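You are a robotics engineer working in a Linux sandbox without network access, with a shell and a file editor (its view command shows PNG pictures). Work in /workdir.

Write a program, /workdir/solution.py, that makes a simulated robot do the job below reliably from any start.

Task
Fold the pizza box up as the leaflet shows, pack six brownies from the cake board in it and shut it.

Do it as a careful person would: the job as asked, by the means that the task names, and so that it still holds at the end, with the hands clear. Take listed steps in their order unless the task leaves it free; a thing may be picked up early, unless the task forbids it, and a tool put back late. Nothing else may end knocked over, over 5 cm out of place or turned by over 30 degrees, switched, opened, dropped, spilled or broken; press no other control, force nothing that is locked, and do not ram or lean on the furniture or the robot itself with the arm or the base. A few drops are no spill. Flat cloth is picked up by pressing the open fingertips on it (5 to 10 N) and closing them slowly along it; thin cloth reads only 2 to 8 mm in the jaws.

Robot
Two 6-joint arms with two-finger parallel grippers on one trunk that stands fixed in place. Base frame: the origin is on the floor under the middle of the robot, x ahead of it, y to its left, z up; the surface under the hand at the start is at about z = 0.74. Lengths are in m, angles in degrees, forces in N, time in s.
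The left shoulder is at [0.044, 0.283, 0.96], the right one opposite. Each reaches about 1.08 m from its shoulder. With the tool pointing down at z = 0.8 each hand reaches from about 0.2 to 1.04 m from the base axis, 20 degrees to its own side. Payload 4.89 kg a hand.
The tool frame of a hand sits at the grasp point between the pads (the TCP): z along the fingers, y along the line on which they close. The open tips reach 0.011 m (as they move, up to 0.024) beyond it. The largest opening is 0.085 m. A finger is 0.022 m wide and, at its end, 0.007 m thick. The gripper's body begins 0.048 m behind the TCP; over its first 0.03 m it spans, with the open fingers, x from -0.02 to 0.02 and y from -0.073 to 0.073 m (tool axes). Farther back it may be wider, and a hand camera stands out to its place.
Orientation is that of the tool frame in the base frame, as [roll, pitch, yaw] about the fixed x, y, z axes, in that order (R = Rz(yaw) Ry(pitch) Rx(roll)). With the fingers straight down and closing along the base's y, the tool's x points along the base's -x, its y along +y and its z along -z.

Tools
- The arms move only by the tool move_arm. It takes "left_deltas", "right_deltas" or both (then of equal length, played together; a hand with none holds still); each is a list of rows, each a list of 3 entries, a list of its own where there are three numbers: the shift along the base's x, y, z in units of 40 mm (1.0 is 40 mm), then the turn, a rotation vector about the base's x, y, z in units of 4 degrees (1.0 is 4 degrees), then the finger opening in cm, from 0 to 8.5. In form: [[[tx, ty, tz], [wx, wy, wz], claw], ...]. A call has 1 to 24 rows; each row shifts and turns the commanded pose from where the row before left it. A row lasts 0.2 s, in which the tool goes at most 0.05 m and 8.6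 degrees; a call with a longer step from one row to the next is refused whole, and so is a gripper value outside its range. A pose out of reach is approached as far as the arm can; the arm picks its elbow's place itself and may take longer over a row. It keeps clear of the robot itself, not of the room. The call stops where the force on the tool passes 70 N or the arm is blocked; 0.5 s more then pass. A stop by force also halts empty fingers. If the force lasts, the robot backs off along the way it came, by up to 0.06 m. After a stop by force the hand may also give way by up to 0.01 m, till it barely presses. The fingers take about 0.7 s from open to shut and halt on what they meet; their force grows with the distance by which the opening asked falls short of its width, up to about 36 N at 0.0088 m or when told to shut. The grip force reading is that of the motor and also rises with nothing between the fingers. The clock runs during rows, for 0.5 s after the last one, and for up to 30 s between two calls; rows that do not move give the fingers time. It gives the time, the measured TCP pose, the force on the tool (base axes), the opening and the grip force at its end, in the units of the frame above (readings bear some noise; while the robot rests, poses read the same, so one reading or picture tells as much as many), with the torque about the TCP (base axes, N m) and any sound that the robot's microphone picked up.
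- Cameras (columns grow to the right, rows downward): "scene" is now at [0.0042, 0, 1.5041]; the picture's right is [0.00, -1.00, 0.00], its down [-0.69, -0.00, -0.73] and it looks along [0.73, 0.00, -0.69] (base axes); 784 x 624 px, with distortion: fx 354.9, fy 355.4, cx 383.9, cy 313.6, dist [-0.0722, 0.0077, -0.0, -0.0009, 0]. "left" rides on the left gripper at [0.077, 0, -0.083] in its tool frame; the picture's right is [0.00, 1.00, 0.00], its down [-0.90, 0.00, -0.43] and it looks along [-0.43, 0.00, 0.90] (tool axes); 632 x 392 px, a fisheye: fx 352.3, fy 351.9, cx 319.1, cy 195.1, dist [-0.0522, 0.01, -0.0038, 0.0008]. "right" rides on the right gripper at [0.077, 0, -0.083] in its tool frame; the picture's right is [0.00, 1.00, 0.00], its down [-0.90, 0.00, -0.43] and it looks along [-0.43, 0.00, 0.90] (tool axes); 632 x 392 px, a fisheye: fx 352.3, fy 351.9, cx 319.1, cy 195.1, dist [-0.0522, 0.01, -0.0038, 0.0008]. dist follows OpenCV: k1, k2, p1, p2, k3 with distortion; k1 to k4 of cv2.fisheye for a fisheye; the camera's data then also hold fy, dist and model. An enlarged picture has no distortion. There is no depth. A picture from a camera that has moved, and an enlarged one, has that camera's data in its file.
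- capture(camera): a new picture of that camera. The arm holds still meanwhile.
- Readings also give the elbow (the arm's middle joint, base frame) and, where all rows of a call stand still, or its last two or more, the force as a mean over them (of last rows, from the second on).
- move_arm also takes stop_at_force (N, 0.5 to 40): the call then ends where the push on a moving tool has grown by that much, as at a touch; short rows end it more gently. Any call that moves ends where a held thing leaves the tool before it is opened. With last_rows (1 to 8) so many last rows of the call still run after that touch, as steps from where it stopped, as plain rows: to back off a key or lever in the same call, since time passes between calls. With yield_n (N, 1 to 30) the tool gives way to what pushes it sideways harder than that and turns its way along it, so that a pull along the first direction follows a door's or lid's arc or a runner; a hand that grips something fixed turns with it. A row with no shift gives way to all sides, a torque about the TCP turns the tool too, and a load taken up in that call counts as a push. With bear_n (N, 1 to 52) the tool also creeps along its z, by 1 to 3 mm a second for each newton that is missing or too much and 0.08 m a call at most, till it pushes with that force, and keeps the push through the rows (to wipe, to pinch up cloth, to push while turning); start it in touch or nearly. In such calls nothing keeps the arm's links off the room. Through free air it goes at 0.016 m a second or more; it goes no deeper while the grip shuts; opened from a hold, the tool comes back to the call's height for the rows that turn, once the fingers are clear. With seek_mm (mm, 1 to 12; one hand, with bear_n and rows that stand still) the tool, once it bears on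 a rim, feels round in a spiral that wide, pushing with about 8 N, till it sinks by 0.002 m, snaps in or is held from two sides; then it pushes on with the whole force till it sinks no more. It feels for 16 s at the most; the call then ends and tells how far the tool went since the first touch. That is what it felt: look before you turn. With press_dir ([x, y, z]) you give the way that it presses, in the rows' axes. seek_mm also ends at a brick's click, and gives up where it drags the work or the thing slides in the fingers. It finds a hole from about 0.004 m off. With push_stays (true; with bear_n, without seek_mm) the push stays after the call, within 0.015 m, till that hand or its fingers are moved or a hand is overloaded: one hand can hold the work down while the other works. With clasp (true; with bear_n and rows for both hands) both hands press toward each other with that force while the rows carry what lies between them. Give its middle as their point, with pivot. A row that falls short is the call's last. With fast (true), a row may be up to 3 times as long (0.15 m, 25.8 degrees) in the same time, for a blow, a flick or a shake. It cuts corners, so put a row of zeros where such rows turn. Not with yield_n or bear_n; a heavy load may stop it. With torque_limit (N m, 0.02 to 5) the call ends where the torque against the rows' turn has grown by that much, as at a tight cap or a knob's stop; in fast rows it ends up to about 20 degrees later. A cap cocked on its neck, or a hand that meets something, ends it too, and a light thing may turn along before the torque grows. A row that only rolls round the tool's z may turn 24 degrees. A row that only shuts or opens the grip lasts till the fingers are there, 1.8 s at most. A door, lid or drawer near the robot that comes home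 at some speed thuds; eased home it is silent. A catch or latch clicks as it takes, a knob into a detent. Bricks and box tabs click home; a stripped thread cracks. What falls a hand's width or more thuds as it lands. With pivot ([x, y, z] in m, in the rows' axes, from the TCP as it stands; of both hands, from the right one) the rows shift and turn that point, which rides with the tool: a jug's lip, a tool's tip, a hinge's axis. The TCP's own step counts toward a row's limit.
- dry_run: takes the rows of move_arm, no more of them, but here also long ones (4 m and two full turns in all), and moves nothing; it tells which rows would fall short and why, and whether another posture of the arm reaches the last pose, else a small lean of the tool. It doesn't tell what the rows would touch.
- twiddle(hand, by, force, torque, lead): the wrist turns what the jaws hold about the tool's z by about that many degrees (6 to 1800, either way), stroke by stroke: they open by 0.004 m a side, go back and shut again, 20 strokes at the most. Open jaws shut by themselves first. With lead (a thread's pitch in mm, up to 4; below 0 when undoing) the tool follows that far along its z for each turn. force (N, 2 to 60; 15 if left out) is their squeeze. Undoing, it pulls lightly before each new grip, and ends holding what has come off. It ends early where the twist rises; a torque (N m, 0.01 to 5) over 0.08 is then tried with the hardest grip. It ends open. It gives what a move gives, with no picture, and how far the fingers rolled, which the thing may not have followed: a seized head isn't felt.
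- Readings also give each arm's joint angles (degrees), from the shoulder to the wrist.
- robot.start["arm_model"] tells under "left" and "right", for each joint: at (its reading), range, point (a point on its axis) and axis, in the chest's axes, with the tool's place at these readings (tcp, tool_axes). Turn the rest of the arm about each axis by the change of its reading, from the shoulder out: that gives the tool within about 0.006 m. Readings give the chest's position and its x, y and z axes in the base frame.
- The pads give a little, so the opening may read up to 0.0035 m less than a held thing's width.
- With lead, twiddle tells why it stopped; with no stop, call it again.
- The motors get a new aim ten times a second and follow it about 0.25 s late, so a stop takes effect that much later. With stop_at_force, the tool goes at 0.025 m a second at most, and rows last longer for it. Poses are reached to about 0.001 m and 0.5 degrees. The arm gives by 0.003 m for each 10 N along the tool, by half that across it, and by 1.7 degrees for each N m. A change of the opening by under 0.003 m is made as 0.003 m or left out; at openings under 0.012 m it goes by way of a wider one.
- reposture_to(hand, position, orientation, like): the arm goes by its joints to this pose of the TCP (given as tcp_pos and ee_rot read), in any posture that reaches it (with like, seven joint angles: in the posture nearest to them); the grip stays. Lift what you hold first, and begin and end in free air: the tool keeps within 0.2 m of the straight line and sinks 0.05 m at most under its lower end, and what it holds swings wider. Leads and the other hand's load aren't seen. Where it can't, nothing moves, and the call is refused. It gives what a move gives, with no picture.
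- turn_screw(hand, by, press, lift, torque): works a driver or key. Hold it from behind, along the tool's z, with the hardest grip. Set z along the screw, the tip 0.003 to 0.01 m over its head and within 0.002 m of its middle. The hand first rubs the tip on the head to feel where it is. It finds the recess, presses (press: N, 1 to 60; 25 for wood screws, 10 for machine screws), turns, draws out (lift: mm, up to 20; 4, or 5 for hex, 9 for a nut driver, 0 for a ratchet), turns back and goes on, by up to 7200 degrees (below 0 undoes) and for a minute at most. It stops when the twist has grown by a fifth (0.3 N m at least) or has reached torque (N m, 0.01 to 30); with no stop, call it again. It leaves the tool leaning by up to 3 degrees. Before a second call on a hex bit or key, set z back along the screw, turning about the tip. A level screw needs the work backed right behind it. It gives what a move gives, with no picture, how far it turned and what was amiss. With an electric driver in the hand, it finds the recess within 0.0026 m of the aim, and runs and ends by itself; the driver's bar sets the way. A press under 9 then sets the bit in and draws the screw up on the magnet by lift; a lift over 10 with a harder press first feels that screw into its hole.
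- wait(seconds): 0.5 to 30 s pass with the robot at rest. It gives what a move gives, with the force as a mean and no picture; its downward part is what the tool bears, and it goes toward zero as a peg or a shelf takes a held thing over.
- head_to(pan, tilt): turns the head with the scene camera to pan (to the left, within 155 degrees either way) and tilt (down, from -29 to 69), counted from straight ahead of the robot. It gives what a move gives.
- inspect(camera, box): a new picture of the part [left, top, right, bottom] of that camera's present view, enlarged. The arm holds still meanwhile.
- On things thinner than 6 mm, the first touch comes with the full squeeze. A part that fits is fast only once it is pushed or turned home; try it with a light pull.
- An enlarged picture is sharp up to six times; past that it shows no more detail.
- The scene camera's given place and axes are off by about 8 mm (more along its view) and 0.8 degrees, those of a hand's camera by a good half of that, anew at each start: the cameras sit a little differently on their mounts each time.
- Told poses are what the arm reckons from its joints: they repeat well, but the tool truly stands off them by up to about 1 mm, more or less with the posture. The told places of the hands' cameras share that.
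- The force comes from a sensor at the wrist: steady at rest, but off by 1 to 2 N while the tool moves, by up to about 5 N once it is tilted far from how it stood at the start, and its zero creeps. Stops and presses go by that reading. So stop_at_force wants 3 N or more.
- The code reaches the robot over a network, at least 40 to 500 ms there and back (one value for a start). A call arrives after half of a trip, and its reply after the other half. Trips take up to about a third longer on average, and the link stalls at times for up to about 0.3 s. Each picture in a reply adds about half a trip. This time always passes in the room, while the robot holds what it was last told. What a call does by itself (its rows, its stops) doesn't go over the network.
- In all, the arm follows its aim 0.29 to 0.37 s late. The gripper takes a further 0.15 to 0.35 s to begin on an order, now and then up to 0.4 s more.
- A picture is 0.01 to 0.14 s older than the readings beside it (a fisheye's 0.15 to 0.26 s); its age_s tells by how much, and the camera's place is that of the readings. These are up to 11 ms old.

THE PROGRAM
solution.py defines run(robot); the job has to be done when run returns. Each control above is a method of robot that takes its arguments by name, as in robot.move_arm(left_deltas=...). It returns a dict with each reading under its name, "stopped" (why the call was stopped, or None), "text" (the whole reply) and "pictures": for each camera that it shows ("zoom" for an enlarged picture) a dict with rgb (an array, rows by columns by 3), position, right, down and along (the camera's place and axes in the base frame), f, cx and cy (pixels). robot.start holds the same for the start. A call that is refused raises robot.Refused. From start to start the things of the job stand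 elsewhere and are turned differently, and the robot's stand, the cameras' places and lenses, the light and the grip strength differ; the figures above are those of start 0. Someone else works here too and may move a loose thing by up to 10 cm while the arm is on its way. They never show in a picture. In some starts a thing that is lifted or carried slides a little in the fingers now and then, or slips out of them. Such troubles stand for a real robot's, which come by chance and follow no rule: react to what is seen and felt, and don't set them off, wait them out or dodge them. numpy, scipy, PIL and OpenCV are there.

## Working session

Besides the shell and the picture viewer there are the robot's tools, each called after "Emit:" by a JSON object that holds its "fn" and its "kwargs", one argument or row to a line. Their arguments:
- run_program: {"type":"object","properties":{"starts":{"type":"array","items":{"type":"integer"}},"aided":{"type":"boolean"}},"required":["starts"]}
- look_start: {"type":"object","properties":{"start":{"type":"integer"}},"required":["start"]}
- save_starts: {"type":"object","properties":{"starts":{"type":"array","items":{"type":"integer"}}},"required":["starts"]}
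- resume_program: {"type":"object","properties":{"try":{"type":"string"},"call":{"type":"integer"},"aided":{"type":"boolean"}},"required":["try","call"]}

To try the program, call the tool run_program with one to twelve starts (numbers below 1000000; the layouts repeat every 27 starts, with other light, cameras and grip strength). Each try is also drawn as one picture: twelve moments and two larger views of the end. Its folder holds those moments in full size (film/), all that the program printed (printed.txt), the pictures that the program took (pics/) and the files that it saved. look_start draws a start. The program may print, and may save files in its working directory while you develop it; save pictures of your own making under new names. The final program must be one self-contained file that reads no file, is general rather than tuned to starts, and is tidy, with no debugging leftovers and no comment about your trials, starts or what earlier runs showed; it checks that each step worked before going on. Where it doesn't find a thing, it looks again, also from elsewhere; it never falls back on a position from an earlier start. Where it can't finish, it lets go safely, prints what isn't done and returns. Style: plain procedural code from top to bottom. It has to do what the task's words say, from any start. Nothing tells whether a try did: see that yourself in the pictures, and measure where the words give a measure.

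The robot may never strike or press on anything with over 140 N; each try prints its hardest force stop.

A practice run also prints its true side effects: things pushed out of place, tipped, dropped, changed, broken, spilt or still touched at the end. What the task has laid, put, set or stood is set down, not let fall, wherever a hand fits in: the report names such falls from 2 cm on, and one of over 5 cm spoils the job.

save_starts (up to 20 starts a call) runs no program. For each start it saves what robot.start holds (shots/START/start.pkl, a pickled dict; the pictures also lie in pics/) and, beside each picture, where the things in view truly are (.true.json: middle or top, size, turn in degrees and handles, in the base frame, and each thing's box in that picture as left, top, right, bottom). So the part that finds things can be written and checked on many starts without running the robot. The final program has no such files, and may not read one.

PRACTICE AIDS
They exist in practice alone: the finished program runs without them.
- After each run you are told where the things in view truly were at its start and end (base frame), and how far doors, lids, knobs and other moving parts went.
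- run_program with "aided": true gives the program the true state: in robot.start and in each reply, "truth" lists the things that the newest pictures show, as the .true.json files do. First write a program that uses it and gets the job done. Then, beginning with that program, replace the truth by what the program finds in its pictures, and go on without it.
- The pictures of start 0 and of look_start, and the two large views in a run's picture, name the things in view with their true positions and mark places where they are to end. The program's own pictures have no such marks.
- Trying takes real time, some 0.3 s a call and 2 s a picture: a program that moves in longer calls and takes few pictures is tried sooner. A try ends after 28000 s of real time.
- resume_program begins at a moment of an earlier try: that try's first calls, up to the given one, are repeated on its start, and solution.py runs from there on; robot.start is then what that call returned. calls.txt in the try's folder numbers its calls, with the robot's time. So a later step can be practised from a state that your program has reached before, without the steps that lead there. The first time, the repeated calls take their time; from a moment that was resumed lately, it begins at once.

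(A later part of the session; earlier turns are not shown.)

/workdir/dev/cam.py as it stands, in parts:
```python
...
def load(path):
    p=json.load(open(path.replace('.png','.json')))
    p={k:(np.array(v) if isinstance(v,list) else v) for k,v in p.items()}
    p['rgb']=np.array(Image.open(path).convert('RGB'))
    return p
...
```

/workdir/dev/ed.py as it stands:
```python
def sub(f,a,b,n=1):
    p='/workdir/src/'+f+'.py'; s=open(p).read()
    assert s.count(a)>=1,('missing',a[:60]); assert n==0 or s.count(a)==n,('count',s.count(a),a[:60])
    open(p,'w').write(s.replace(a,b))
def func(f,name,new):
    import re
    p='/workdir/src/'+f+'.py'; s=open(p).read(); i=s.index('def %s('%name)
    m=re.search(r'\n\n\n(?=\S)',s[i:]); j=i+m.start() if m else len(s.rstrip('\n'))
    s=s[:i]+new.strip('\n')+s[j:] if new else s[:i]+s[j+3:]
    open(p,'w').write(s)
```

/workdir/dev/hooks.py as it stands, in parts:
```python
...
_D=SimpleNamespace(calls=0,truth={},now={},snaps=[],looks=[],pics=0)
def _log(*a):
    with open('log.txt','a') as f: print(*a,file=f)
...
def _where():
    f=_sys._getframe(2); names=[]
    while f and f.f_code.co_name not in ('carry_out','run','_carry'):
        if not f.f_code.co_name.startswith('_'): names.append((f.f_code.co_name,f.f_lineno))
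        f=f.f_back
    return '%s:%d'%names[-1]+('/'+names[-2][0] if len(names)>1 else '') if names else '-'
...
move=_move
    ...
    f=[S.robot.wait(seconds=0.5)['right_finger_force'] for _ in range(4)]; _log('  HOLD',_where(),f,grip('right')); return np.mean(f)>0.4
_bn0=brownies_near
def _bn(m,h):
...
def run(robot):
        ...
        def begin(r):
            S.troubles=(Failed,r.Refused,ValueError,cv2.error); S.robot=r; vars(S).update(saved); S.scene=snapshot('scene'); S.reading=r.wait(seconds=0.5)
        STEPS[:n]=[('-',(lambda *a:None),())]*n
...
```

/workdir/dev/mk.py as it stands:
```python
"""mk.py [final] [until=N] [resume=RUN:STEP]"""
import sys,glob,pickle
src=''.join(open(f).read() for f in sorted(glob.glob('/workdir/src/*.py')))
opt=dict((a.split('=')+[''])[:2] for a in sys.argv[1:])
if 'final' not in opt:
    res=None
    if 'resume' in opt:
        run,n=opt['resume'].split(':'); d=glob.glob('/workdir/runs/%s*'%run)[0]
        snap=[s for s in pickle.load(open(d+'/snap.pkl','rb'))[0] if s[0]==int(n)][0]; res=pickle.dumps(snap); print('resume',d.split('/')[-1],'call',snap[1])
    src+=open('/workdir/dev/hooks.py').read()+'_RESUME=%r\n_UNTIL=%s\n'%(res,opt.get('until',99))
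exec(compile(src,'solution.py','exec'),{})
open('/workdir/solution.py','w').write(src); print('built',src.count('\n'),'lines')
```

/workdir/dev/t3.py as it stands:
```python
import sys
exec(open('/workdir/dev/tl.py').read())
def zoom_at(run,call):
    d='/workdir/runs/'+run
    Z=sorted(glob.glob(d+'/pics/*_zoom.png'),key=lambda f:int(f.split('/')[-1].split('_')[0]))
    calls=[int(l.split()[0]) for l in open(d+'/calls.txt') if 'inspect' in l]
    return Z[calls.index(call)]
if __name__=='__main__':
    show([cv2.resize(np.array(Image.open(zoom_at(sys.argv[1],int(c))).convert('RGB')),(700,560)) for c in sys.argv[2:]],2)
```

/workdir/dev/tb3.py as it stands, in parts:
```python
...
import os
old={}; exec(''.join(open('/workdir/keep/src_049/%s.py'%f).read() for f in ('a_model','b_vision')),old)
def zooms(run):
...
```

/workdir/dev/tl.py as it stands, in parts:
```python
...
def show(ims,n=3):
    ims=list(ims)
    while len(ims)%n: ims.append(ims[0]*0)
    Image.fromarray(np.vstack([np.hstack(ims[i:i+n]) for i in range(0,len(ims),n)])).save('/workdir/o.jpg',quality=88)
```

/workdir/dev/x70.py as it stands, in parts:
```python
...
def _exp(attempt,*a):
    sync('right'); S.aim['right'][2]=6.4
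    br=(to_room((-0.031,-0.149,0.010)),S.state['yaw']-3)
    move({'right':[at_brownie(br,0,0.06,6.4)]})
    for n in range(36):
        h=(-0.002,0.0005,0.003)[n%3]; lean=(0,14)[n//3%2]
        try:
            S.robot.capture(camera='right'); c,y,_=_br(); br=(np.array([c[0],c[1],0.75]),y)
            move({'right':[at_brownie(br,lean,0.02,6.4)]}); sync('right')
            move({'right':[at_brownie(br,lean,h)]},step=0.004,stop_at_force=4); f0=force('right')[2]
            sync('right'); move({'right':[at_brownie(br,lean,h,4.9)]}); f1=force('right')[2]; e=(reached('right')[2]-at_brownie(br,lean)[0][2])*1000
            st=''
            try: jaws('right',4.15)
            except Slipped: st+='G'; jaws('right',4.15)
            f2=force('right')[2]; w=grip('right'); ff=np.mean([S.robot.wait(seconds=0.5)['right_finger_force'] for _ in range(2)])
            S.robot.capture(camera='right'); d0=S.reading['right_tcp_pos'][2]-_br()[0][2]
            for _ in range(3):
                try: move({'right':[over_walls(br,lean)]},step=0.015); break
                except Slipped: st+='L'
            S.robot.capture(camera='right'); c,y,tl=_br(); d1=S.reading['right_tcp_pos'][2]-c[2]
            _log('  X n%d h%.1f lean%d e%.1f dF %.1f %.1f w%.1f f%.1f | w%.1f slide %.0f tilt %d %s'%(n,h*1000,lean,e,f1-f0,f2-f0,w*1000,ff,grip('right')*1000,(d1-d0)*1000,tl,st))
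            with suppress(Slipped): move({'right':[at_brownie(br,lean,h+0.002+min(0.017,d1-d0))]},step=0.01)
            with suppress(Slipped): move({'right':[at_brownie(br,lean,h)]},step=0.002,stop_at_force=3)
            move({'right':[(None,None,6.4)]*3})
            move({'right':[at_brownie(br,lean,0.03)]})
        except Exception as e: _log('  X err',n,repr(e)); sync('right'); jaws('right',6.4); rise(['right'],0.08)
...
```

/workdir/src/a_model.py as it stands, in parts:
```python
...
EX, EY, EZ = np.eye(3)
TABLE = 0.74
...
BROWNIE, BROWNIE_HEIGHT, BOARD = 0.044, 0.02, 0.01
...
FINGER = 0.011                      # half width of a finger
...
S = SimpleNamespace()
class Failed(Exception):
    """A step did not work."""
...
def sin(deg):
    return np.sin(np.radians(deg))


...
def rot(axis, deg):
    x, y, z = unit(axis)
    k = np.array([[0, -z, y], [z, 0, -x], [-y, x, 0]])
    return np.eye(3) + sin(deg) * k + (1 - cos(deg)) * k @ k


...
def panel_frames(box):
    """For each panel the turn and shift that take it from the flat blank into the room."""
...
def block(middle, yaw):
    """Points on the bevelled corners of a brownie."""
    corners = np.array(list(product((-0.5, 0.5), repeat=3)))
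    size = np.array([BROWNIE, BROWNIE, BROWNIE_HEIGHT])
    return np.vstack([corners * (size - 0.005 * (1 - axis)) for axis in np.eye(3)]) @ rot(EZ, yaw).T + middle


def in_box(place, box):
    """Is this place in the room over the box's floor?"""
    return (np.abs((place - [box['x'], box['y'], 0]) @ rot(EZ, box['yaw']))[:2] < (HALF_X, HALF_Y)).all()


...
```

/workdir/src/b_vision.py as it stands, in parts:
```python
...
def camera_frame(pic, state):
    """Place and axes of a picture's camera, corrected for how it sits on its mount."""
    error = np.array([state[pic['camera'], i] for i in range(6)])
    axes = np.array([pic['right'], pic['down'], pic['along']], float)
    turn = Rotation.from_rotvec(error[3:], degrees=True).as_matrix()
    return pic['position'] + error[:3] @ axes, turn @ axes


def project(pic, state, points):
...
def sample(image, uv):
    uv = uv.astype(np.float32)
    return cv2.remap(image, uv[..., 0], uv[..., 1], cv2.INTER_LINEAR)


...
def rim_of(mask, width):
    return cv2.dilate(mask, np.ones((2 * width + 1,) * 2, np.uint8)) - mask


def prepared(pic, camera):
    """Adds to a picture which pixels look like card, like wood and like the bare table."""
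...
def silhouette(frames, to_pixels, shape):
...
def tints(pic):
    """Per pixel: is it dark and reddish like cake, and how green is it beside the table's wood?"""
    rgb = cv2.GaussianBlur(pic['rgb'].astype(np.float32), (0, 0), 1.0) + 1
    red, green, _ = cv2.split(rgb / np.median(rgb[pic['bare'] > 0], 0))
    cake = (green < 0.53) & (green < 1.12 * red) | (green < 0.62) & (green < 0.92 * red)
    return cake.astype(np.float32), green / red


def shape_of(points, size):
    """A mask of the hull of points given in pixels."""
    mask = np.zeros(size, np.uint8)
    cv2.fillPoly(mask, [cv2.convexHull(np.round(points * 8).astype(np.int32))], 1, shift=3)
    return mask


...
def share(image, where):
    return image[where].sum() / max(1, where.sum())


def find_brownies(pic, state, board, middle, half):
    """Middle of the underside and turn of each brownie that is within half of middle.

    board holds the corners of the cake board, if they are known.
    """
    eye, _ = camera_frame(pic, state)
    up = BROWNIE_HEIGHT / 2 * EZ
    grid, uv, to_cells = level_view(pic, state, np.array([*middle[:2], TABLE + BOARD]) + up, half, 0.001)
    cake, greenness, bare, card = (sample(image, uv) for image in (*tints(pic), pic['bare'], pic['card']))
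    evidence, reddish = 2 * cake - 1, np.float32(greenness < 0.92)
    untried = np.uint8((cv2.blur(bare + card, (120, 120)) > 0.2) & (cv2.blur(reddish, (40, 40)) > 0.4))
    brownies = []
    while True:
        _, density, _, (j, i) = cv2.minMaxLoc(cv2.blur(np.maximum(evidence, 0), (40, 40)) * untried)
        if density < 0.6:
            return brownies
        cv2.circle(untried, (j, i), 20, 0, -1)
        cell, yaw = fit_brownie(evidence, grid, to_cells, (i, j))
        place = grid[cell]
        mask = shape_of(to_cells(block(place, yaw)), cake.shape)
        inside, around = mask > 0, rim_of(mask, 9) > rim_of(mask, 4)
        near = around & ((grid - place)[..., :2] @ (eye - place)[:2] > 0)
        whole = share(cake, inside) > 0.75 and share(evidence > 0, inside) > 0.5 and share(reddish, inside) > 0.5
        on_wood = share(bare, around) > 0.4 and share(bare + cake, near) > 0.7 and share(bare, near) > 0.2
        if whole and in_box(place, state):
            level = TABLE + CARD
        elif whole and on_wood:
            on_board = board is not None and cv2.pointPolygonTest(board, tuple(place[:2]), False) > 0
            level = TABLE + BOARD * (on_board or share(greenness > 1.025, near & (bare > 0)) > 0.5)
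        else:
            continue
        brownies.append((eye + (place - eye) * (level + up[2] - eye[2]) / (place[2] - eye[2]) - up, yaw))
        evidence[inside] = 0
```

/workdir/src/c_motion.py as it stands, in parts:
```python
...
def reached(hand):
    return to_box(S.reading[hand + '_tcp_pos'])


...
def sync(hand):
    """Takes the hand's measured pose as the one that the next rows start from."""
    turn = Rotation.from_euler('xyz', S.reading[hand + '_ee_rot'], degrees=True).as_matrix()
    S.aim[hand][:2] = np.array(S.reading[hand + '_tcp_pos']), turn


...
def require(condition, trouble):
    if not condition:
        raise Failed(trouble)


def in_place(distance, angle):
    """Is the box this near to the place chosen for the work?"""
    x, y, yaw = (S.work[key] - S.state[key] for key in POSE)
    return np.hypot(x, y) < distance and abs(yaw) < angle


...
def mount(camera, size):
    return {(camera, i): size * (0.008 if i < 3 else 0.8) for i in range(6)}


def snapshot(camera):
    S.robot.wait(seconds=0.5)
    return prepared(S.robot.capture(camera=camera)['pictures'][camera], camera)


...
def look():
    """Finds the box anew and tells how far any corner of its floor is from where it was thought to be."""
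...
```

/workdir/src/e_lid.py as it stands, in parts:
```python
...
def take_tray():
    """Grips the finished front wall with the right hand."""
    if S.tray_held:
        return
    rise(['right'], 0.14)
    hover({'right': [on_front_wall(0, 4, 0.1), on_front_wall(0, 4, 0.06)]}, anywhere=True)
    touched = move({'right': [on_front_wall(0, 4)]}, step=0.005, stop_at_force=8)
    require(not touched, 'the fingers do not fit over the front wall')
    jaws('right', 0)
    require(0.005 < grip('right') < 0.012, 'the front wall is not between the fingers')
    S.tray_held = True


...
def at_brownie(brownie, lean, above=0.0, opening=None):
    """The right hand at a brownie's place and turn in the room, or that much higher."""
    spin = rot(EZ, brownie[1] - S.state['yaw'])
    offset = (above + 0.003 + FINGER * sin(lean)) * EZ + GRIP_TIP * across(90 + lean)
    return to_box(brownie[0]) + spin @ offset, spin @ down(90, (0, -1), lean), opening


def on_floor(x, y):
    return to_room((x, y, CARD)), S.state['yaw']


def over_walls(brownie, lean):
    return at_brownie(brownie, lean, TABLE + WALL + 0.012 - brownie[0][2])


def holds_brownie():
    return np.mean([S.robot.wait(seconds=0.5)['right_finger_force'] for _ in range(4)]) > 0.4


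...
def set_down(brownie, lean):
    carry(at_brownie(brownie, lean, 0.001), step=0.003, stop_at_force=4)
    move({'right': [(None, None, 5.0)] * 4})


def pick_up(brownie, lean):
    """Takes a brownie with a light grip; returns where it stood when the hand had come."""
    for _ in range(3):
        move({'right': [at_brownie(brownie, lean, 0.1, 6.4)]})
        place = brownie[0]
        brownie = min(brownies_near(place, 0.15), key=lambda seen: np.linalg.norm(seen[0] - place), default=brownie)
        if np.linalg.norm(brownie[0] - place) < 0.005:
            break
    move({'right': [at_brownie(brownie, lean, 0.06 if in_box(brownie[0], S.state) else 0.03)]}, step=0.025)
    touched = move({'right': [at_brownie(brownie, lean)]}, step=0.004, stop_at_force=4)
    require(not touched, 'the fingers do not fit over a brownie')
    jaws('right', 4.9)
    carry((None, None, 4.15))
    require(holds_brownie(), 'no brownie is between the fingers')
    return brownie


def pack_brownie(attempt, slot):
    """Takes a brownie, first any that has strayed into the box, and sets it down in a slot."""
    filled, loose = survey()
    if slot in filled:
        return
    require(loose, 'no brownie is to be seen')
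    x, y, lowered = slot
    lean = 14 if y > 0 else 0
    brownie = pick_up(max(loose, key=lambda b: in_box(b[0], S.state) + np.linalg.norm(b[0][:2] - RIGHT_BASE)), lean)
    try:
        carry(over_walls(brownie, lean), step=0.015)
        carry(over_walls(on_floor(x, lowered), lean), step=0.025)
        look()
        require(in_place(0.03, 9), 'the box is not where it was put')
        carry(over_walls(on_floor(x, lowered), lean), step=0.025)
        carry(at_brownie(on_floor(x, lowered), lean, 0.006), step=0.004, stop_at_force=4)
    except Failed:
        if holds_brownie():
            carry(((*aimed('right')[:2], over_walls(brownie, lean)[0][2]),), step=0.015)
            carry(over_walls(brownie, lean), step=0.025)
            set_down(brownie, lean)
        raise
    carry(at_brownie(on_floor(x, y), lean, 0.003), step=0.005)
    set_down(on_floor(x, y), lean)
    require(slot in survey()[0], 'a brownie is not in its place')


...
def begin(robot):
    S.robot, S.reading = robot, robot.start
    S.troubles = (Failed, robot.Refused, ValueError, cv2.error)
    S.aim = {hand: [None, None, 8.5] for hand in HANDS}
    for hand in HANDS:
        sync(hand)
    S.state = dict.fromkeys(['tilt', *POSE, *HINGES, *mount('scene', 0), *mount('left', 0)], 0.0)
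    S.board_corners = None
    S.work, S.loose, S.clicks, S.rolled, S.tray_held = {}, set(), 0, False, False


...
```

View /workdir/o.jpg

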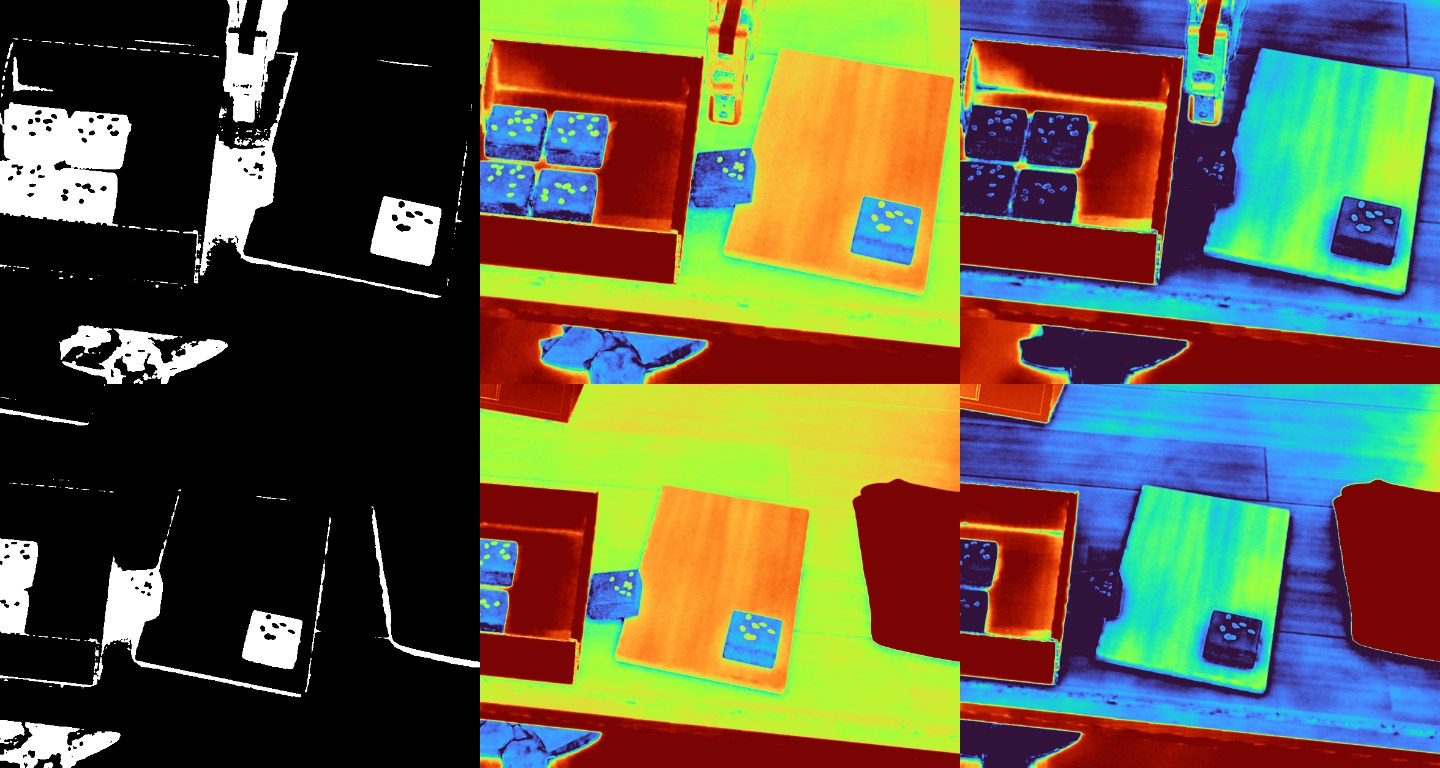

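```bash
cd /workdir && cat > dev/t6.py <<'E'
"""offline set of the brownie looks of runs -> /tmp/br.pkl"""
import re,os
exec(open('/workdir/dev/t3.py').read().split("if __name__")[0])
def cases(run):
    d='/workdir/runs/'+run
    snaps,L=pickle.load(open(d+'/snap.pkl','rb'))
    for l in open(d+'/log.txt'):
        m=re.match(r'  BR (\d+) (\S+) ([\d.]+) (\[.*\])',l)
        if not m: continue
        call=int(m[1]); half=float(m[3])
        before=[x for x in L if x[0]<=call and ('scene',0) in x[4][0]]
        st=before[-1][4][0]
        snap=[s for s in snaps if s[1]<=call][-1]
        if snap[0]==20 or snap[0]==19: pass
        f=zoom_at(run,call); p=load(f)
        eye,axes=camera_frame(dict(p,camera='scene'),st)
        h,w=p['rgb'].shape[:2]
        ray=np.array([(w/2-p['cx'])/p['f'],(h/2-p['cy'])/p['f'],1])@axes
        mid=eye+ray*(TABLE-eye[2])/ray[2]
        yield dict(run=run,call=call,where=m[2],half=half,state=st,board=snap[2]['board_corners'],file=f,middle=mid,old=eval(m[4]))
if __name__=='__main__':
    runs=[os.path.basename(d) for r in sys.argv[1:] for d in sorted(glob.glob('/workdir/runs/%s*'%r))]
    C=[c for r in runs for c in cases(r)]; pickle.dump(C,open('/workdir/dev/br.pkl','wb')); print(len(C))
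    for r in runs:
        cs=[c for c in C if c['run']==r and 'survey' in c['where']]
        if len(cs)<20: continue
        out=[]
        for c in ([c for c in cs if c['half']==0.19][0],[c for c in cs if c['half']==0.14][-1]):
            pic=prepared(load(c['file']),'scene'); cake,gr=tints(pic)
            m=np.zeros(cake.shape,np.uint8)
            for place,yaw in find_brownies(pic,c['state'],c['board'],c['middle'],c['half']):
                m|=cv2.erode(shape_of(project(pic,c['state'],block(place+0.01*EZ,yaw)),cake.shape),np.ones((5,5)))
            out.append(np.percentile(gr[(m>0)&(cake>0)],[10,50,75,90]) if m.any() else None)
        print(r,*out)
E
python3 dev/t6.py 052 053 055 056 061
```

```text
Traceback (most recent call last):
  File "/workdir/dev/t6.py", line 23, in <module>
    C=[c for r in runs for c in cases(r)]; pickle.dump(C,open('/workdir/dev/br.pkl','wb')); print(len(C))
                                ~~~~~^^^
  File "/workdir/dev/t6.py", line 20, in cases
    yield dict(run=run,call=call,where=m[2],half=half,state=st,board=snap[2]['board_corners'],file=f,middle=mid,old=eval(m[4]))
                                                                     ~~~~~~~^^^^^^^^^^^^^^^^^
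KeyError: 'board_corners'
```

```bash
cd /workdir && sed -i "s/snap\[2\]\['board_corners'\]/snap[2].get('board_corners')/" dev/t6.py && time python3 dev/t6.py 052 053 055 056 061
```

```text
1005
052_start11 [0.74 0.79 0.82 0.85] [0.76 0.82 0.85 0.9 ]
052_start2 [0.73 0.79 0.82 0.86] [0.68 0.77 0.8  0.84]
052_start5 [0.73 0.8  0.83 0.87] [0.65 0.73 0.77 0.82]
053_start12 [0.65 0.75 0.79 0.82] [0.62 0.7  0.73 0.76]
053_start13 [0.63 0.71 0.74 0.77] [0.64 0.71 0.74 0.78]
053_start4 [0.73 0.77 0.8  0.83] [0.67 0.75 0.78 0.83]
053_start7 [0.73 0.8  0.83 0.85] [0.65 0.78 0.81 0.85]
053_start9 [0.76 0.81 0.84 0.87] [0.71 0.76 0.79 0.84]
055_start1 [0.7  0.76 0.78 0.8 ] [0.68 0.75 0.77 0.8 ]
055_start14 [0.66 0.73 0.77 0.81] [0.59 0.69 0.71 0.74]
055_start16 [0.76 0.79 0.81 0.84] [0.73 0.78 0.8  0.82]
055_start17 [0.73 0.78 0.8  0.82] [0.69 0.76 0.78 0.8 ]
055_start18 [0.72 0.78 0.81 0.84] [0.66 0.73 0.76 0.8 ]
055_start19 [0.73 0.79 0.82 0.84] [0.69 0.75 0.77 0.8 ]
055_start3 [0.78 0.82 0.85 0.87] [0.75 0.81 0.83 0.86]
055_start8 [0.72 0.76 0.79 0.81] [0.64 0.74 0.77 0.79]
056_start47 [0.76 0.8  0.83 0.86] [0.75 0.8  0.82 0.85]
056_start48 [0.74 0.79 0.82 0.85] [0.68 0.75 0.77 0.83]
056_start49 [0.73 0.79 0.83 0.86] [0.67 0.75 0.78 0.8 ]
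056_start50 [0.77 0.82 0.84 0.86] [0.8  0.84 0.87 0.92]
056_start51 [0.67 0.74 0.77 0.8 ] [0.61 0.71 0.73 0.76]
056_start52 [0.67 0.74 0.77 0.79] [0.61 0.7  0.73 0.76]
056_start53 [0.75 0.8  0.83 0.87] [0.68 0.75 0.77 0.8 ]
061_start27 [0.78 0.83 0.87 0.89] [0.78 0.81 0.84 0.86]
061_start33 [0.72 0.78 0.81 0.84] [0.68 0.76 0.78 0.81]
061_start37 [0.75 0.8  0.83 0.85] [0.7  0.78 0.81 0.85]
061_start38 [0.69 0.75 0.78 0.81] [0.68 0.75 0.78 0.82]
061_start43 [0.67 0.72 0.75 0.78] [0.56 0.69 0.73 0.76]
061_start70 [0.7  0.74 0.76 0.78] [0.65 0.73 0.75 0.78]
real	0m53.029s
user	0m49.337s
sys	0m2.430s
```

```bash
cd /workdir && cat > dev/t7.py <<'E'
"""runs find_brownies of src on the offline set; t7.py NAME"""
exec(open('/workdir/dev/t3.py').read().split("if __name__")[0])
from multiprocessing import Pool
cv2.setNumThreads(1)
def one(c):
    pic=prepared(load(c['file']),'scene')
    return find_brownies(pic,c['state'],c['board'],c['middle'],c['half'])
if __name__=='__main__':
    C=pickle.load(open('/workdir/dev/br.pkl','rb'))
    with Pool(2) as p: R=p.map(one,C,chunksize=10)
    pickle.dump(R,open('/workdir/dev/br_%s.pkl'%sys.argv[1],'wb'))
E
export OMP_NUM_THREADS=1; time python3 dev/t7.py old
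```

```text
real	3m4.685s
user	6m0.078s
sys	0m4.004s
```

```bash
cd /workdir && python3 - <<'E'
exec(open('/workdir/dev/ed.py').read())
sub('b_vision',"""    cake = (green < 0.53) & (green < 1.12 * red) | (green < 0.62) & (green < 0.92 * red)
    return cake.astype(np.float32), green / red
""","""    cake = (green < 0.62) & (green < 0.92 * red)
    dark = cake | (green < 0.53) & (green < 1.12 * red)
    return cake.astype(np.float32), dark.astype(np.float32), green / red
""")
sub('b_vision','''"""Per pixel: is it dark and reddish like cake, and how green is it beside the table's wood?"""''','''"""Per pixel: is it like cake, is it like cake or shadow, and how green is it beside the table's wood?"""''')
sub('b_vision',"""    cake, greenness, bare, card = (sample(image, uv) for image in (*tints(pic), pic['bare'], pic['card']))
    evidence, reddish = 2 * cake - 1, np.float32(greenness < 0.92)
    untried = np.uint8((cv2.blur(bare + card, (120, 120)) > 0.2) & (cv2.blur(reddish, (40, 40)) > 0.4))
""","""    cake, dark, greenness, bare, card = (sample(image, uv) for image in (*tints(pic), pic['bare'], pic['card']))
    evidence = cake + dark - 1
    untried = np.uint8(cv2.blur(bare + card, (120, 120)) > 0.2)
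""")
sub('b_vision',"density < 0.6","density < 0.5")
sub('b_vision',"""whole = share(cake, inside) > 0.75 and share(evidence > 0, inside) > 0.5 and share(reddish, inside) > 0.5""","""whole = share(dark, inside) > 0.75 and share(evidence > 0, inside) > 0.5""")
sub('b_vision',"share(bare + cake, near)","share(bare + dark, near)")
E
cat dev/ed.py | head -12; export OMP_NUM_THREADS=1; time python3 dev/t7.py new && cat > dev/t8.py <<'E'
exec(open('/workdir/dev/t3.py').read().split("if __name__")[0])
C=pickle.load(open('/workdir/dev/br.pkl','rb'));A,B=[pickle.load(open('/workdir/dev/br_%s.pkl'%n,'rb')) for n in sys.argv[1:3]]
ds=[];n=0
for i,(c,a,b) in enumerate(zip(C,A,B)):
    tb=lambda p:np.round((p-[c['state']['x'],c['state']['y'],TABLE])@rot(EZ,c['state']['yaw'])*1000).astype(int).tolist()
    lost=[tb(p) for p,_ in a if not any(np.linalg.norm(p-q)<0.004 for q,_ in b)]
    new=[tb(p) for p,_ in b if not any(np.linalg.norm(p-q)<0.004 for q,_ in a)]
    ds+=[[*(q-p)[:2]*1000,(z-y+45)%90-45] for p,y in a for q,z in b if np.linalg.norm(p-q)<0.004]
    rel=lambda L:[x for x in L if ('pick_up' not in c['where'] and c['half']!=0.19) or x[1]<-90]
    if rel(lost) or rel(new):
        n+=1
        if n<45: print(i,c['run'],c['call'],c['where'].split('/')[-1][:10],c['half'],len(a),len(b),'lost',rel(lost),'new',rel(new))
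print(n,np.mean(ds,0),np.std(ds,0))
E
python3 dev/t8.py old new | cut -c1-170
```

```text
def sub(f,a,b,n=1):
    p='/workdir/src/'+f+'.py'; s=open(p).read()
    assert s.count(a)>=1,('missing',a[:60]); assert n==0 or s.count(a)==n,('count',s.count(a),a[:60])
    open(p,'w').write(s.replace(a,b))
def func(f,name,new):
    import re
    p='/workdir/src/'+f+'.py'; s=open(p).read(); i=s.index('def %s('%name)
    m=re.search(r'\n\n\n(?=\S)',s[i:]); j=i+m.start() if m else len(s.rstrip('\n'))
    s=s[:i]+new.strip('\n')+s[j:] if new else s[:i]+s[j+3:]
    open(p,'w').write(s)
34 052_start2 17 find_board 0.38 6 6 lost [[182, -224, 10]] new [[186, -224, 10]]
35 052_start2 18 find_board 0.19 6 6 lost [[182, -224, 10]] new [[187, -225, 10]]
36 052_start2 274 find_board 0.38 6 6 lost [[132, -338, 10]] new [[137, -340, 10]]
37 052_start2 275 find_board 0.19 6 6 lost [[131, -338, 10]] new [[137, -340, 10]]
39 052_start2 287 survey 0.19 6 6 lost [[181, -226, 10]] new [[187, -227, 10]]
42 052_start2 310 survey 0.19 5 5 lost [[180, -226, 10]] new [[187, -227, 10]]
44 052_start2 314 survey 0.19 5 5 lost [[181, -227, 10]] new [[186, -227, 10]]
45 052_start2 316 pick_up 0.15 3 3 lost [[181, -226, 10]] new [[185, -226, 10]]
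87 052_start5 374 survey 0.14 4 4 lost [[-57, -110, 10]] new [[-57, -114, 10]]
89 052_start5 377 pick_up 0.15 4 3 lost [[-58, -110, 10]] new []
90 052_start5 397 survey 0.14 5 5 lost [[-57, -110, 10]] new [[-56, -114, 10]]
99 052_start5 431 pick_up 0.15 2 1 lost [[-56, -93, 10]] new []
103 053_start12 18 find_board 0.19 6 6 lost [[66, -222, 10]] new [[70, -223, 10]]
136 053_start13 17 find_board 0.38 6 6 lost [[161, -227, 10]] new [[166, -228, 10]]
137 053_start13 18 find_board 0.19 6 6 lost [[161, -227, 10]] new [[165, -228, 10]]
138 053_start13 273 find_board 0.38 6 6 lost [[131, -409, 10]] new [[136, -411, 10]]
139 053_start13 274 find_board 0.19 6 6 lost [[131, -410, 10]] new [[136, -412, 10]]
141 053_start13 287 survey 0.19 6 6 lost [[167, -227, 10]] new [[171, -227, 10]]
144 053_start13 310 survey 0.19 5 5 lost [[167, -227, 10]] new [[171, -227, 10]]
146 053_start13 314 survey 0.19 5 5 lost [[167, -227, 10]] new [[171, -227, 10]]
170 053_start15 17 find_board 0.38 6 6 lost [[137, -332, 10]] new [[143, -330, 10]]
171 053_start15 18 find_board 0.19 6 6 lost [[138, -331, 10]] new [[143, -330, 10]]
206 053_start7 17 find_board 0.38 6 6 lost [[76, -222, 10]] new [[83, -223, 10]]
207 053_start7 18 find_board 0.19 6 6 lost [[77, -222, 10]] new [[82, -223, 10]]
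209 053_start7 282 find_board 0.19 6 6 lost [[25, -363, 10]] new [[30, -363, 10]]
210 053_start7 294 survey 0.14 1 0 lost [[79, -140, 10]] new []
211 053_start7 295 survey 0.19 6 6 lost [[78, -223, 10]] new [[83, -223, 10]]
214 053_start7 318 survey 0.19 5 5 lost [[78, -223, 10]] new [[83, -224, 10]]
216 053_start7 322 survey 0.19 5 5 lost [[78, -223, 10]] new [[83, -223, 10]]
244 053_start9 291 survey 0.14 2 2 lost [[96, -139, 10]] new [[-61, -139, 10]]
257 053_start9 368 survey 0.14 4 3 lost [[-62, -139, 10]] new []
259 053_start9 372 survey 0.14 4 3 lost [[-62, -139, 10]] new []
262 053_start9 395 survey 0.14 5 4 lost [[-62, -139, 10]] new []
264 053_start9 399 survey 0.14 5 4 lost [[-62, -139, 10]] new []
313 055_start14 287 survey 0.19 6 6 lost [[60, -150, 10]] new [[64, -150, 10]]
316 055_start14 315 survey 0.19 5 5 lost [[60, -150, 10]] new [[64, -150, 10]]
318 055_start14 319 survey 0.19 5 5 lost [[60, -150, 10]] new [[64, -150, 10]]
321 055_start14 342 survey 0.19 4 4 lost [[60, -150, 10]] new [[64, -150, 10]]
323 055_start14 346 survey 0.19 4 4 lost [[60, -150, 10]] new [[64, -150, 10]]
343 055_start16 18 find_board 0.19 6 6 lost [[115, -246, 10]] new [[120, -246, 10]]
344 055_start16 273 find_board 0.38 6 6 lost [[116, -323, 10]] new [[122, -324, 10]]
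345 055_start16 274 find_board 0.19 6 6 lost [[116, -323, 10]] new [[121, -324, 10]]
347 055_start16 287 survey 0.19 6 6 lost [[113, -250, 10]] new [[118, -250, 10]]
350 055_start16 310 survey 0.19 5 5 lost [[113, -250, 10]] new [[118, -250, 10]]
114 [ 0.34 -0.09  0.02] [0.61 0.45 1.76]
real	2m58.949s
user	5m49.042s
sys	0m4.298s
```

```bash
cd /workdir && ls shots/16 shots/16/pics | head -20 && cat > dev/t9.py <<'E'
exec(open('/workdir/dev/t3.py').read().split("if __name__")[0])
C=pickle.load(open('/workdir/dev/br.pkl','rb'))
def truth(lay):
    out={}
    for f in glob.glob('/workdir/shots/%d/**/*.true.json'%lay,recursive=True):
        t=json.load(open(f)); t=t if isinstance(t,list) else t.get('things',t)
        for x in t:
            if x['name']=='brownie': out[tuple(x['centre'])]=x['yaw']
    return out
T={l:truth(l) for l in range(27)}
for name in sys.argv[1:]:
    R=pickle.load(open('/workdir/dev/br_%s.pkl'%name,'rb')); E=[];miss=0
    for c,r in zip(C,R):
        t=T[int(c['run'].split('start')[1])%27]
        if c['half']==0.19 or 'pick_up' in c['where']:
            for p,y in r:
                if p[2]<0.745: continue
                q=min(t,key=lambda q:np.linalg.norm(p[:2]-q[:2]))
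                if np.linalg.norm(p[:2]-q[:2])<0.02: E.append([*(p[:2]-q[:2])*1000,(y-t[q]+45)%90-45])
                else: miss+=1
    E=np.array(E); print(name,len(E),'other',miss,'mean',E.mean(0),'sd',E.std(0),'p1',np.percentile(E,1,0),'p99',np.percentile(E,99,0))
E
python3 dev/t9.py old new
```

```text
shots/16:
pics
start.pkl

shots/16/pics:
000_left.json
000_left.png
000_left.true.json
000_right.json
000_right.png
000_right.true.json
000_scene.json
000_scene.png
000_scene.true.json
old 1928 other 17 mean [-1.55  0.09 -0.5 ] sd [1.52 1.02 1.57] p1 [-6.5  -2.42 -4.  ] p99 [1.63 2.02 3.  ]
new 1928 other 15 mean [-0.91 -0.08 -0.69] sd [1.2  0.99 1.22] p1 [-3.33 -2.42 -3.  ] p99 [1.77 1.76 2.  ]
```

```bash
cd /workdir && python3 - <<'E' | cut -c1-190
exec(open('/workdir/dev/t3.py').read().split("if __name__")[0])
C=pickle.load(open('/workdir/dev/br.pkl','rb'));A,B=[pickle.load(open('/workdir/dev/br_%s.pkl'%n,'rb')) for n in ('old','new')]
for i,(c,a,b) in enumerate(zip(C,A,B)):
    tb=lambda L:[np.round((p-[c['state']['x'],c['state']['y'],TABLE])@rot(EZ,c['state']['yaw'])*1000).astype(int).tolist()+[y] for p,y in L]
    if c['half']==0.14: f=lambda L:[x for x in L if in_box(x[0],c['state'])]
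    elif c['half']==0.15: f=lambda L:[x for x in L if np.linalg.norm(x[0][:2]-c['middle'][:2])<0.04]
    else: f=lambda L:[x for x in L if not in_box(x[0],c['state'])]
    a,b=f(a),f(b)
    d=max([min([np.linalg.norm(p-q) for q,_ in a],default=1) for p,_ in b],default=0)
    if len(a)!=len(b) or d>(0.003 if c['half']==0.14 else 0.008) or (c['run']=='061_start70' and c['call'] in (449,458)): print(i,c['run'],c['call'],c['half'],tb(a),'->',tb(b))
E
```

```text
445 055_start18 461 0.14 [[35, -46, 2, 3], [-32, -7, 2, -3], [-32, 53, 2, -3], [34, 54, 2, 3], [-34, -49, 2, 1], [35, 6, 2, 1]] -> [[-32, 52, 2, 1], [34, 54, 2, 3], [-31, -44, 2, -1], [35, -
993 061_start70 449 0.19 [[-42, -232, 10, -11], [-32, -110, 10, -5]] -> [[-41, -232, 10, -9], [-3, -111, 10, -3]]
996 061_start70 458 0.15 [[-29, -110, 10, -5]] -> [[-28, -110, 10, -5]]
1003 061_start70 484 0.15 [[-9, -111, 10, -5]] -> [[-28, -110, 10, -5]]
```

```bash
cd /workdir && cat > dev/t10.py <<'E'
exec(open('/workdir/dev/t3.py').read().split("if __name__")[0])
C=pickle.load(open('/workdir/dev/br.pkl','rb'))
src=open('/workdir/src/b_vision.py').read(); src=src[src.index('def find_brownies'):]
src=src.replace("        if whole and in_box","        print(np.round((place-[state['x'],state['y'],TABLE])*1000),yaw,'dark %.2f ev %.2f | bare %.2f near %.2f %.2f'%(share(dark,inside),share(evidence>0,inside),share(bare,around),share(bare+dark,near),share(bare,near))); IM.append(cv2.resize(np.uint8(np.dstack([cake*255,dark*120+around*100,bare*255]))[::-1,::-1],(480,480)))\n        if whole and in_box")
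exec(src); IM=[]
for i in sys.argv[1:]:
    c=C[int(i)]; print(i); find_brownies(prepared(load(c['file']),'scene'),c['state'],c['board'],c['middle'],c['half'])
show(IM[:6])
E
python3 dev/t10.py 996
```

```text
996
[  -1. -111.   20.] 3 dark 0.96 ev 0.96 | bare 0.53 near 0.68 0.41
[-37.  10.  20.] -29 dark 0.89 ev 0.85 | bare 0.00 near 0.14 0.00
[24. 16. 20.] 1 dark 0.93 ev 0.89 | bare 0.00 near 0.86 0.00
[ -40. -232.   20.] -9 dark 0.90 ev 0.90 | bare 1.00 near 1.00 1.00
[  -1. -111.   20.] 3 dark 0.96 ev 0.96 | bare 0.53 near 0.68 0.41
[  -8. -111.   20.] -3 dark 0.94 ev 0.93 | bare 0.45 near 0.70 0.43
[ -27. -110.   20.] -5 dark 0.87 ev 0.86 | bare 0.44 near 0.83 0.59
[   9. -111.   20.] 9 dark 0.87 ev 0.49 | bare 0.50 near 0.68 0.31
```

View /workdir/o.jpg

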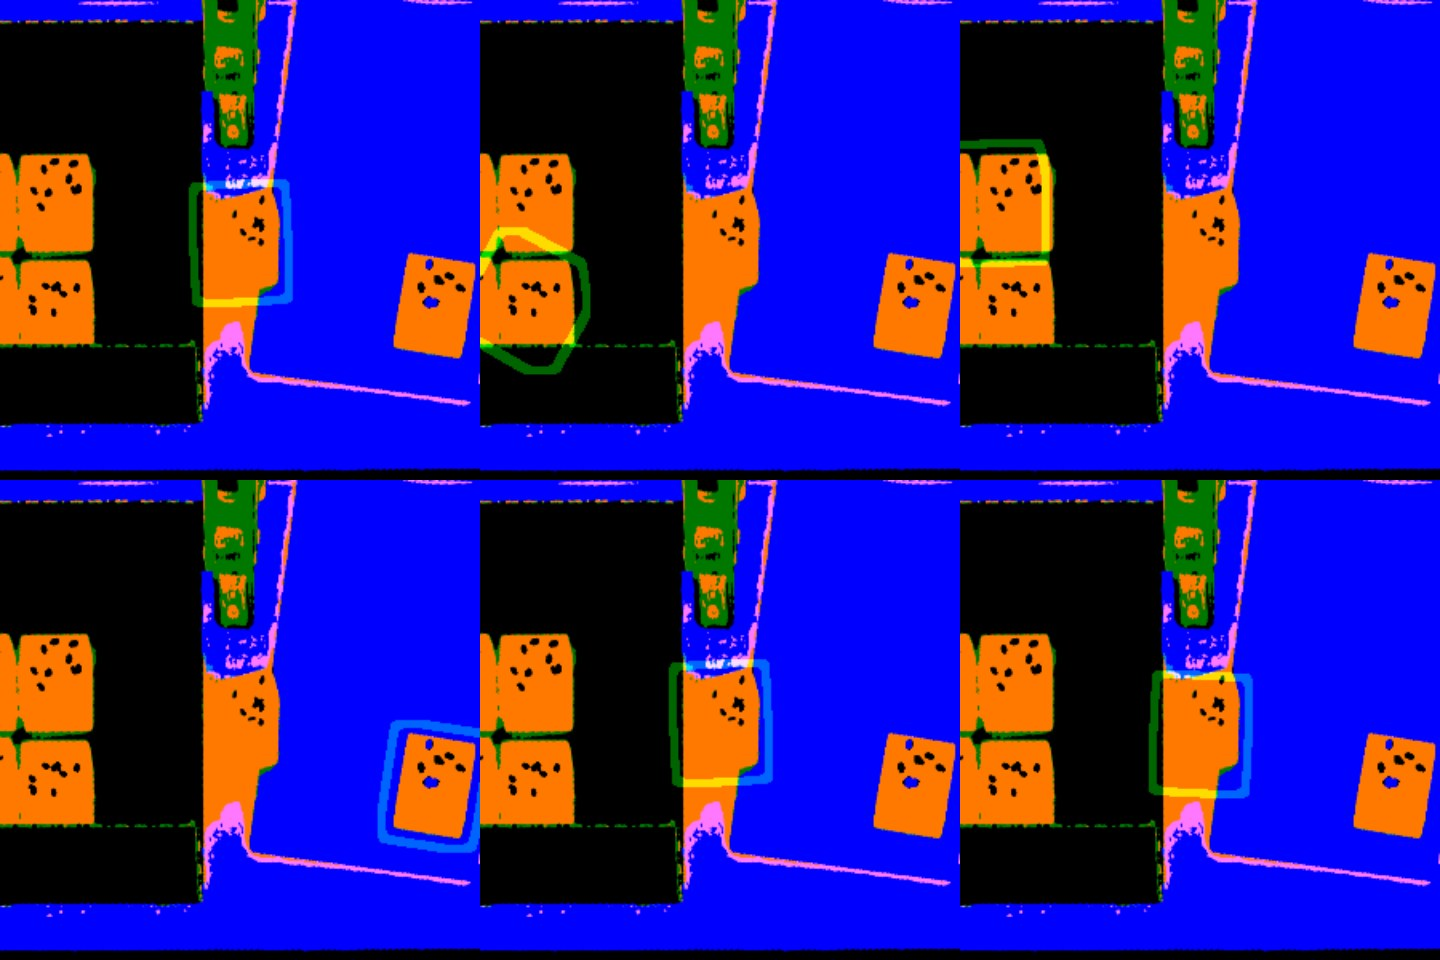

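```bash
cd /workdir && python3 - <<'E'
exec(open('/workdir/dev/ed.py').read())
sub('b_vision',"""    brownies = []
    while True:""","""    on_box = silhouette(panel_frames(state), to_cells, cake.shape)
    brownies = []
    while True:""")
sub('b_vision',"inside, around = mask > 0, rim_of(mask, 9) > rim_of(mask, 4)","inside, around = mask > 0, rim_of(mask, 9) > rim_of(mask, 4) + on_box")
sub('e_lid',"offset = (above + 0.003 + FINGER * sin(lean))","offset = (above + S.sag + 0.003 + FINGER * sin(lean))")
func('e_lid','carry','''
def check_grasp():
    """Finds how far the brownie has slid down in the fingers, by the pattern on its top."""
    first, place = S.grasp
    steps = np.linspace(-0.016, 0.016, 33)
    top = np.stack(np.meshgrid(steps, steps, [BROWNIE_HEIGHT]), -1)[:, :, 0] + place

    def patch(pic, drop):
        return sample(pic['rgb'][..., 1], project(first, S.state, top - drop * EZ)).ravel()

    now = snapshot('right')
    likeness, drop = max((np.corrcoef(patch(first, 0), patch(now, drop))[0, 1] - 10 * drop, drop)
                         for drop in np.arange(0, BROWNIE_HEIGHT, 0.0005))
    if likeness > 0.45:
        S.sag = drop
    else:
        require(holds_brownie(), 'a brownie slipped from the fingers')


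def carry(waypoint, **options):
    """Moves the right hand with a brownie. So light a grip gives false alarms, so it goes on if it can."""
    for _ in range(5):
        try:
            return move({'right': [waypoint]}, **options)
        except Slipped:
            require(holds_brownie(), 'a brownie slipped from the fingers')
    raise Failed('the fingers do not keep still on a brownie')


def lower(brownie, lean, above):
    """Lowers a brownie by feel to that height over a place; it touches early if it has slid."""
    for _ in range(4):
        waypoint = at_brownie(brownie, lean, above)
        if not carry(waypoint, step=0.0035, stop_at_force=4) or reached('right')[2] < waypoint[0][2] + 0.0025:
            return
        check_grasp()
    raise Failed("something is in a brownie's way")
''')
sub('e_lid',"    carry(at_brownie(brownie, lean, 0.001), step=0.003, stop_at_force=4)\n","    lower(brownie, lean, 0.001)\n")
sub('e_lid','''come."""
    for _ in range(3):
''','''come."""
    S.sag = 0.0
    for _ in range(3):
''')
sub('e_lid',"""            break
    move({'right': [at_brownie(brownie, lean, 0.06""","""            break
    sync('right')
    move({'right': [at_brownie(brownie, lean, 0.06""")
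sub('e_lid',"""between the fingers')
    return brownie""","""between the fingers')
    S.grasp = snapshot('right'), brownie[0]
    return brownie""")
sub('e_lid',"""        carry(over_walls(brownie, lean), step=0.015)
        carry(over_walls(on_floor(x, lowered), lean), step=0.025)
        look()
        require(in_place(0.03, 9), 'the box is not where it was put')
        carry(over_walls(on_floor(x, lowered), lean), step=0.025)
        carry(at_brownie(on_floor(x, lowered), lean, 0.006), step=0.004, stop_at_force=4)
""","""        carry(over_walls(brownie, lean), step=0.015)
        check_grasp()
        require(S.sag < 0.006, 'a brownie slid in the fingers')
        carry(over_walls(on_floor(x, lowered), lean), step=0.025)
        check_grasp()
        look()
        require(in_place(0.03, 9), 'the box is not where it was put')
        carry(over_walls(on_floor(x, lowered), lean), step=0.025)
        lower(on_floor(x, lowered), lean, 0.006)
""")
sub('e_lid',"*mount('scene', 0), *mount('left', 0)], 0.0)","*mount('scene', 0), *mount('left', 0), *mount('right', 0)], 0.0)")
h=open('/workdir/dev/hooks.py').read()
h=h.replace("_bn0=brownies_near","""_cg0=check_grasp
def check_grasp():
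    _cg0(); _log('  SAG',_D.calls,_where(),'%.1f'%(S.sag*1000),[round((S.reading['right_tcp_pos'][2]-t['centre'][2])*1000) for t in getattr(_D,'list',[]) if t['name']=='brownie' and np.linalg.norm(np.array(t['centre'])-S.reading['right_tcp_pos'])<0.035])
_bn0=brownies_near""")
h=h.replace("vars(S).update(saved);","vars(S).update(saved); S.state={**dict.fromkeys(mount('right',0),0.0),**S.state};")
open('/workdir/dev/hooks.py','w').write(h)
E
python3 dev/t10.py 996 993 1003; sed -n '/^def pack_brownie/,/^# ---/p' src/e_lid.py; python3 dev/mk.py resume=061_start70:24 until=26
```

```text
996
[  -1. -111.   20.] 3 dark 0.96 ev 0.96 | bare 0.77 near 0.99 0.60
[-37.  10.  20.] -29 dark 0.89 ev 0.85 | bare 0.00 near 0.00 0.00
[24. 16. 20.] 1 dark 0.93 ev 0.89 | bare 0.00 near 0.00 0.00
[ -40. -232.   20.] -9 dark 0.90 ev 0.90 | bare 1.00 near 1.00 1.00
[ -42. -110.   20.] -1 dark 0.78 ev 0.48 | bare 0.71 near 1.08 0.97
993
[  -1. -110.   20.] 3 dark 0.96 ev 0.93 | bare 0.77 near 1.00 0.60
[ -40. -232.   20.] -9 dark 0.91 ev 0.91 | bare 1.00 near 1.00 1.00
[ -34. -109.   20.] -1 dark 0.84 ev 0.39 | bare 0.70 near 1.04 0.95
1003
[  -0. -110.   20.] 3 dark 0.95 ev 0.95 | bare 0.77 near 0.99 0.59
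[24. 16. 20.] 1 dark 0.93 ev 0.91 | bare 0.00 near 0.00 0.00
[-37.  10.  20.] -29 dark 0.90 ev 0.83 | bare 0.00 near 0.00 0.00
[ -40. -232.   20.] -11 dark 0.91 ev 0.90 | bare 1.00 near 1.00 1.00
[ -41. -110.   20.] -1 dark 0.79 ev 0.48 | bare 0.71 near 1.10 0.98
def pack_brownie(attempt, slot):
    """Takes a brownie, first any that has strayed into the box, and sets it down in a slot."""
    filled, loose = survey()
    if slot in filled:
        return
    require(loose, 'no brownie is to be seen')
    x, y, lowered = slot
    lean = 14 if y > 0 else 0
    brownie = pick_up(max(loose, key=lambda b: in_box(b[0], S.state) + np.linalg.norm(b[0][:2] - RIGHT_BASE)), lean)
    try:
        carry(over_walls(brownie, lean), step=0.015)
        check_grasp()
        require(S.sag < 0.006, 'a brownie slid in the fingers')
        carry(over_walls(on_floor(x, lowered), lean), step=0.025)
        check_grasp()
        look()
        require(in_place(0.03, 9), 'the box is not where it was put')
        carry(over_walls(on_floor(x, lowered), lean), step=0.025)
        lower(on_floor(x, lowered), lean, 0.006)
    except Failed:
        if holds_brownie():
            carry(((*aimed('right')[:2], over_walls(brownie, lean)[0][2]),), step=0.015)
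            carry(over_walls(brownie, lean), step=0.025)
            set_down(brownie, lean)
        raise
    carry(at_brownie(on_floor(x, y), lean, 0.003), step=0.005)
    set_down(on_floor(x, y), lean)
    require(slot in survey()[0], 'a brownie is not in its place')


# ---------------------------------------------------------------- shutting
resume 061_start70 call 422
built 1586 lines
```

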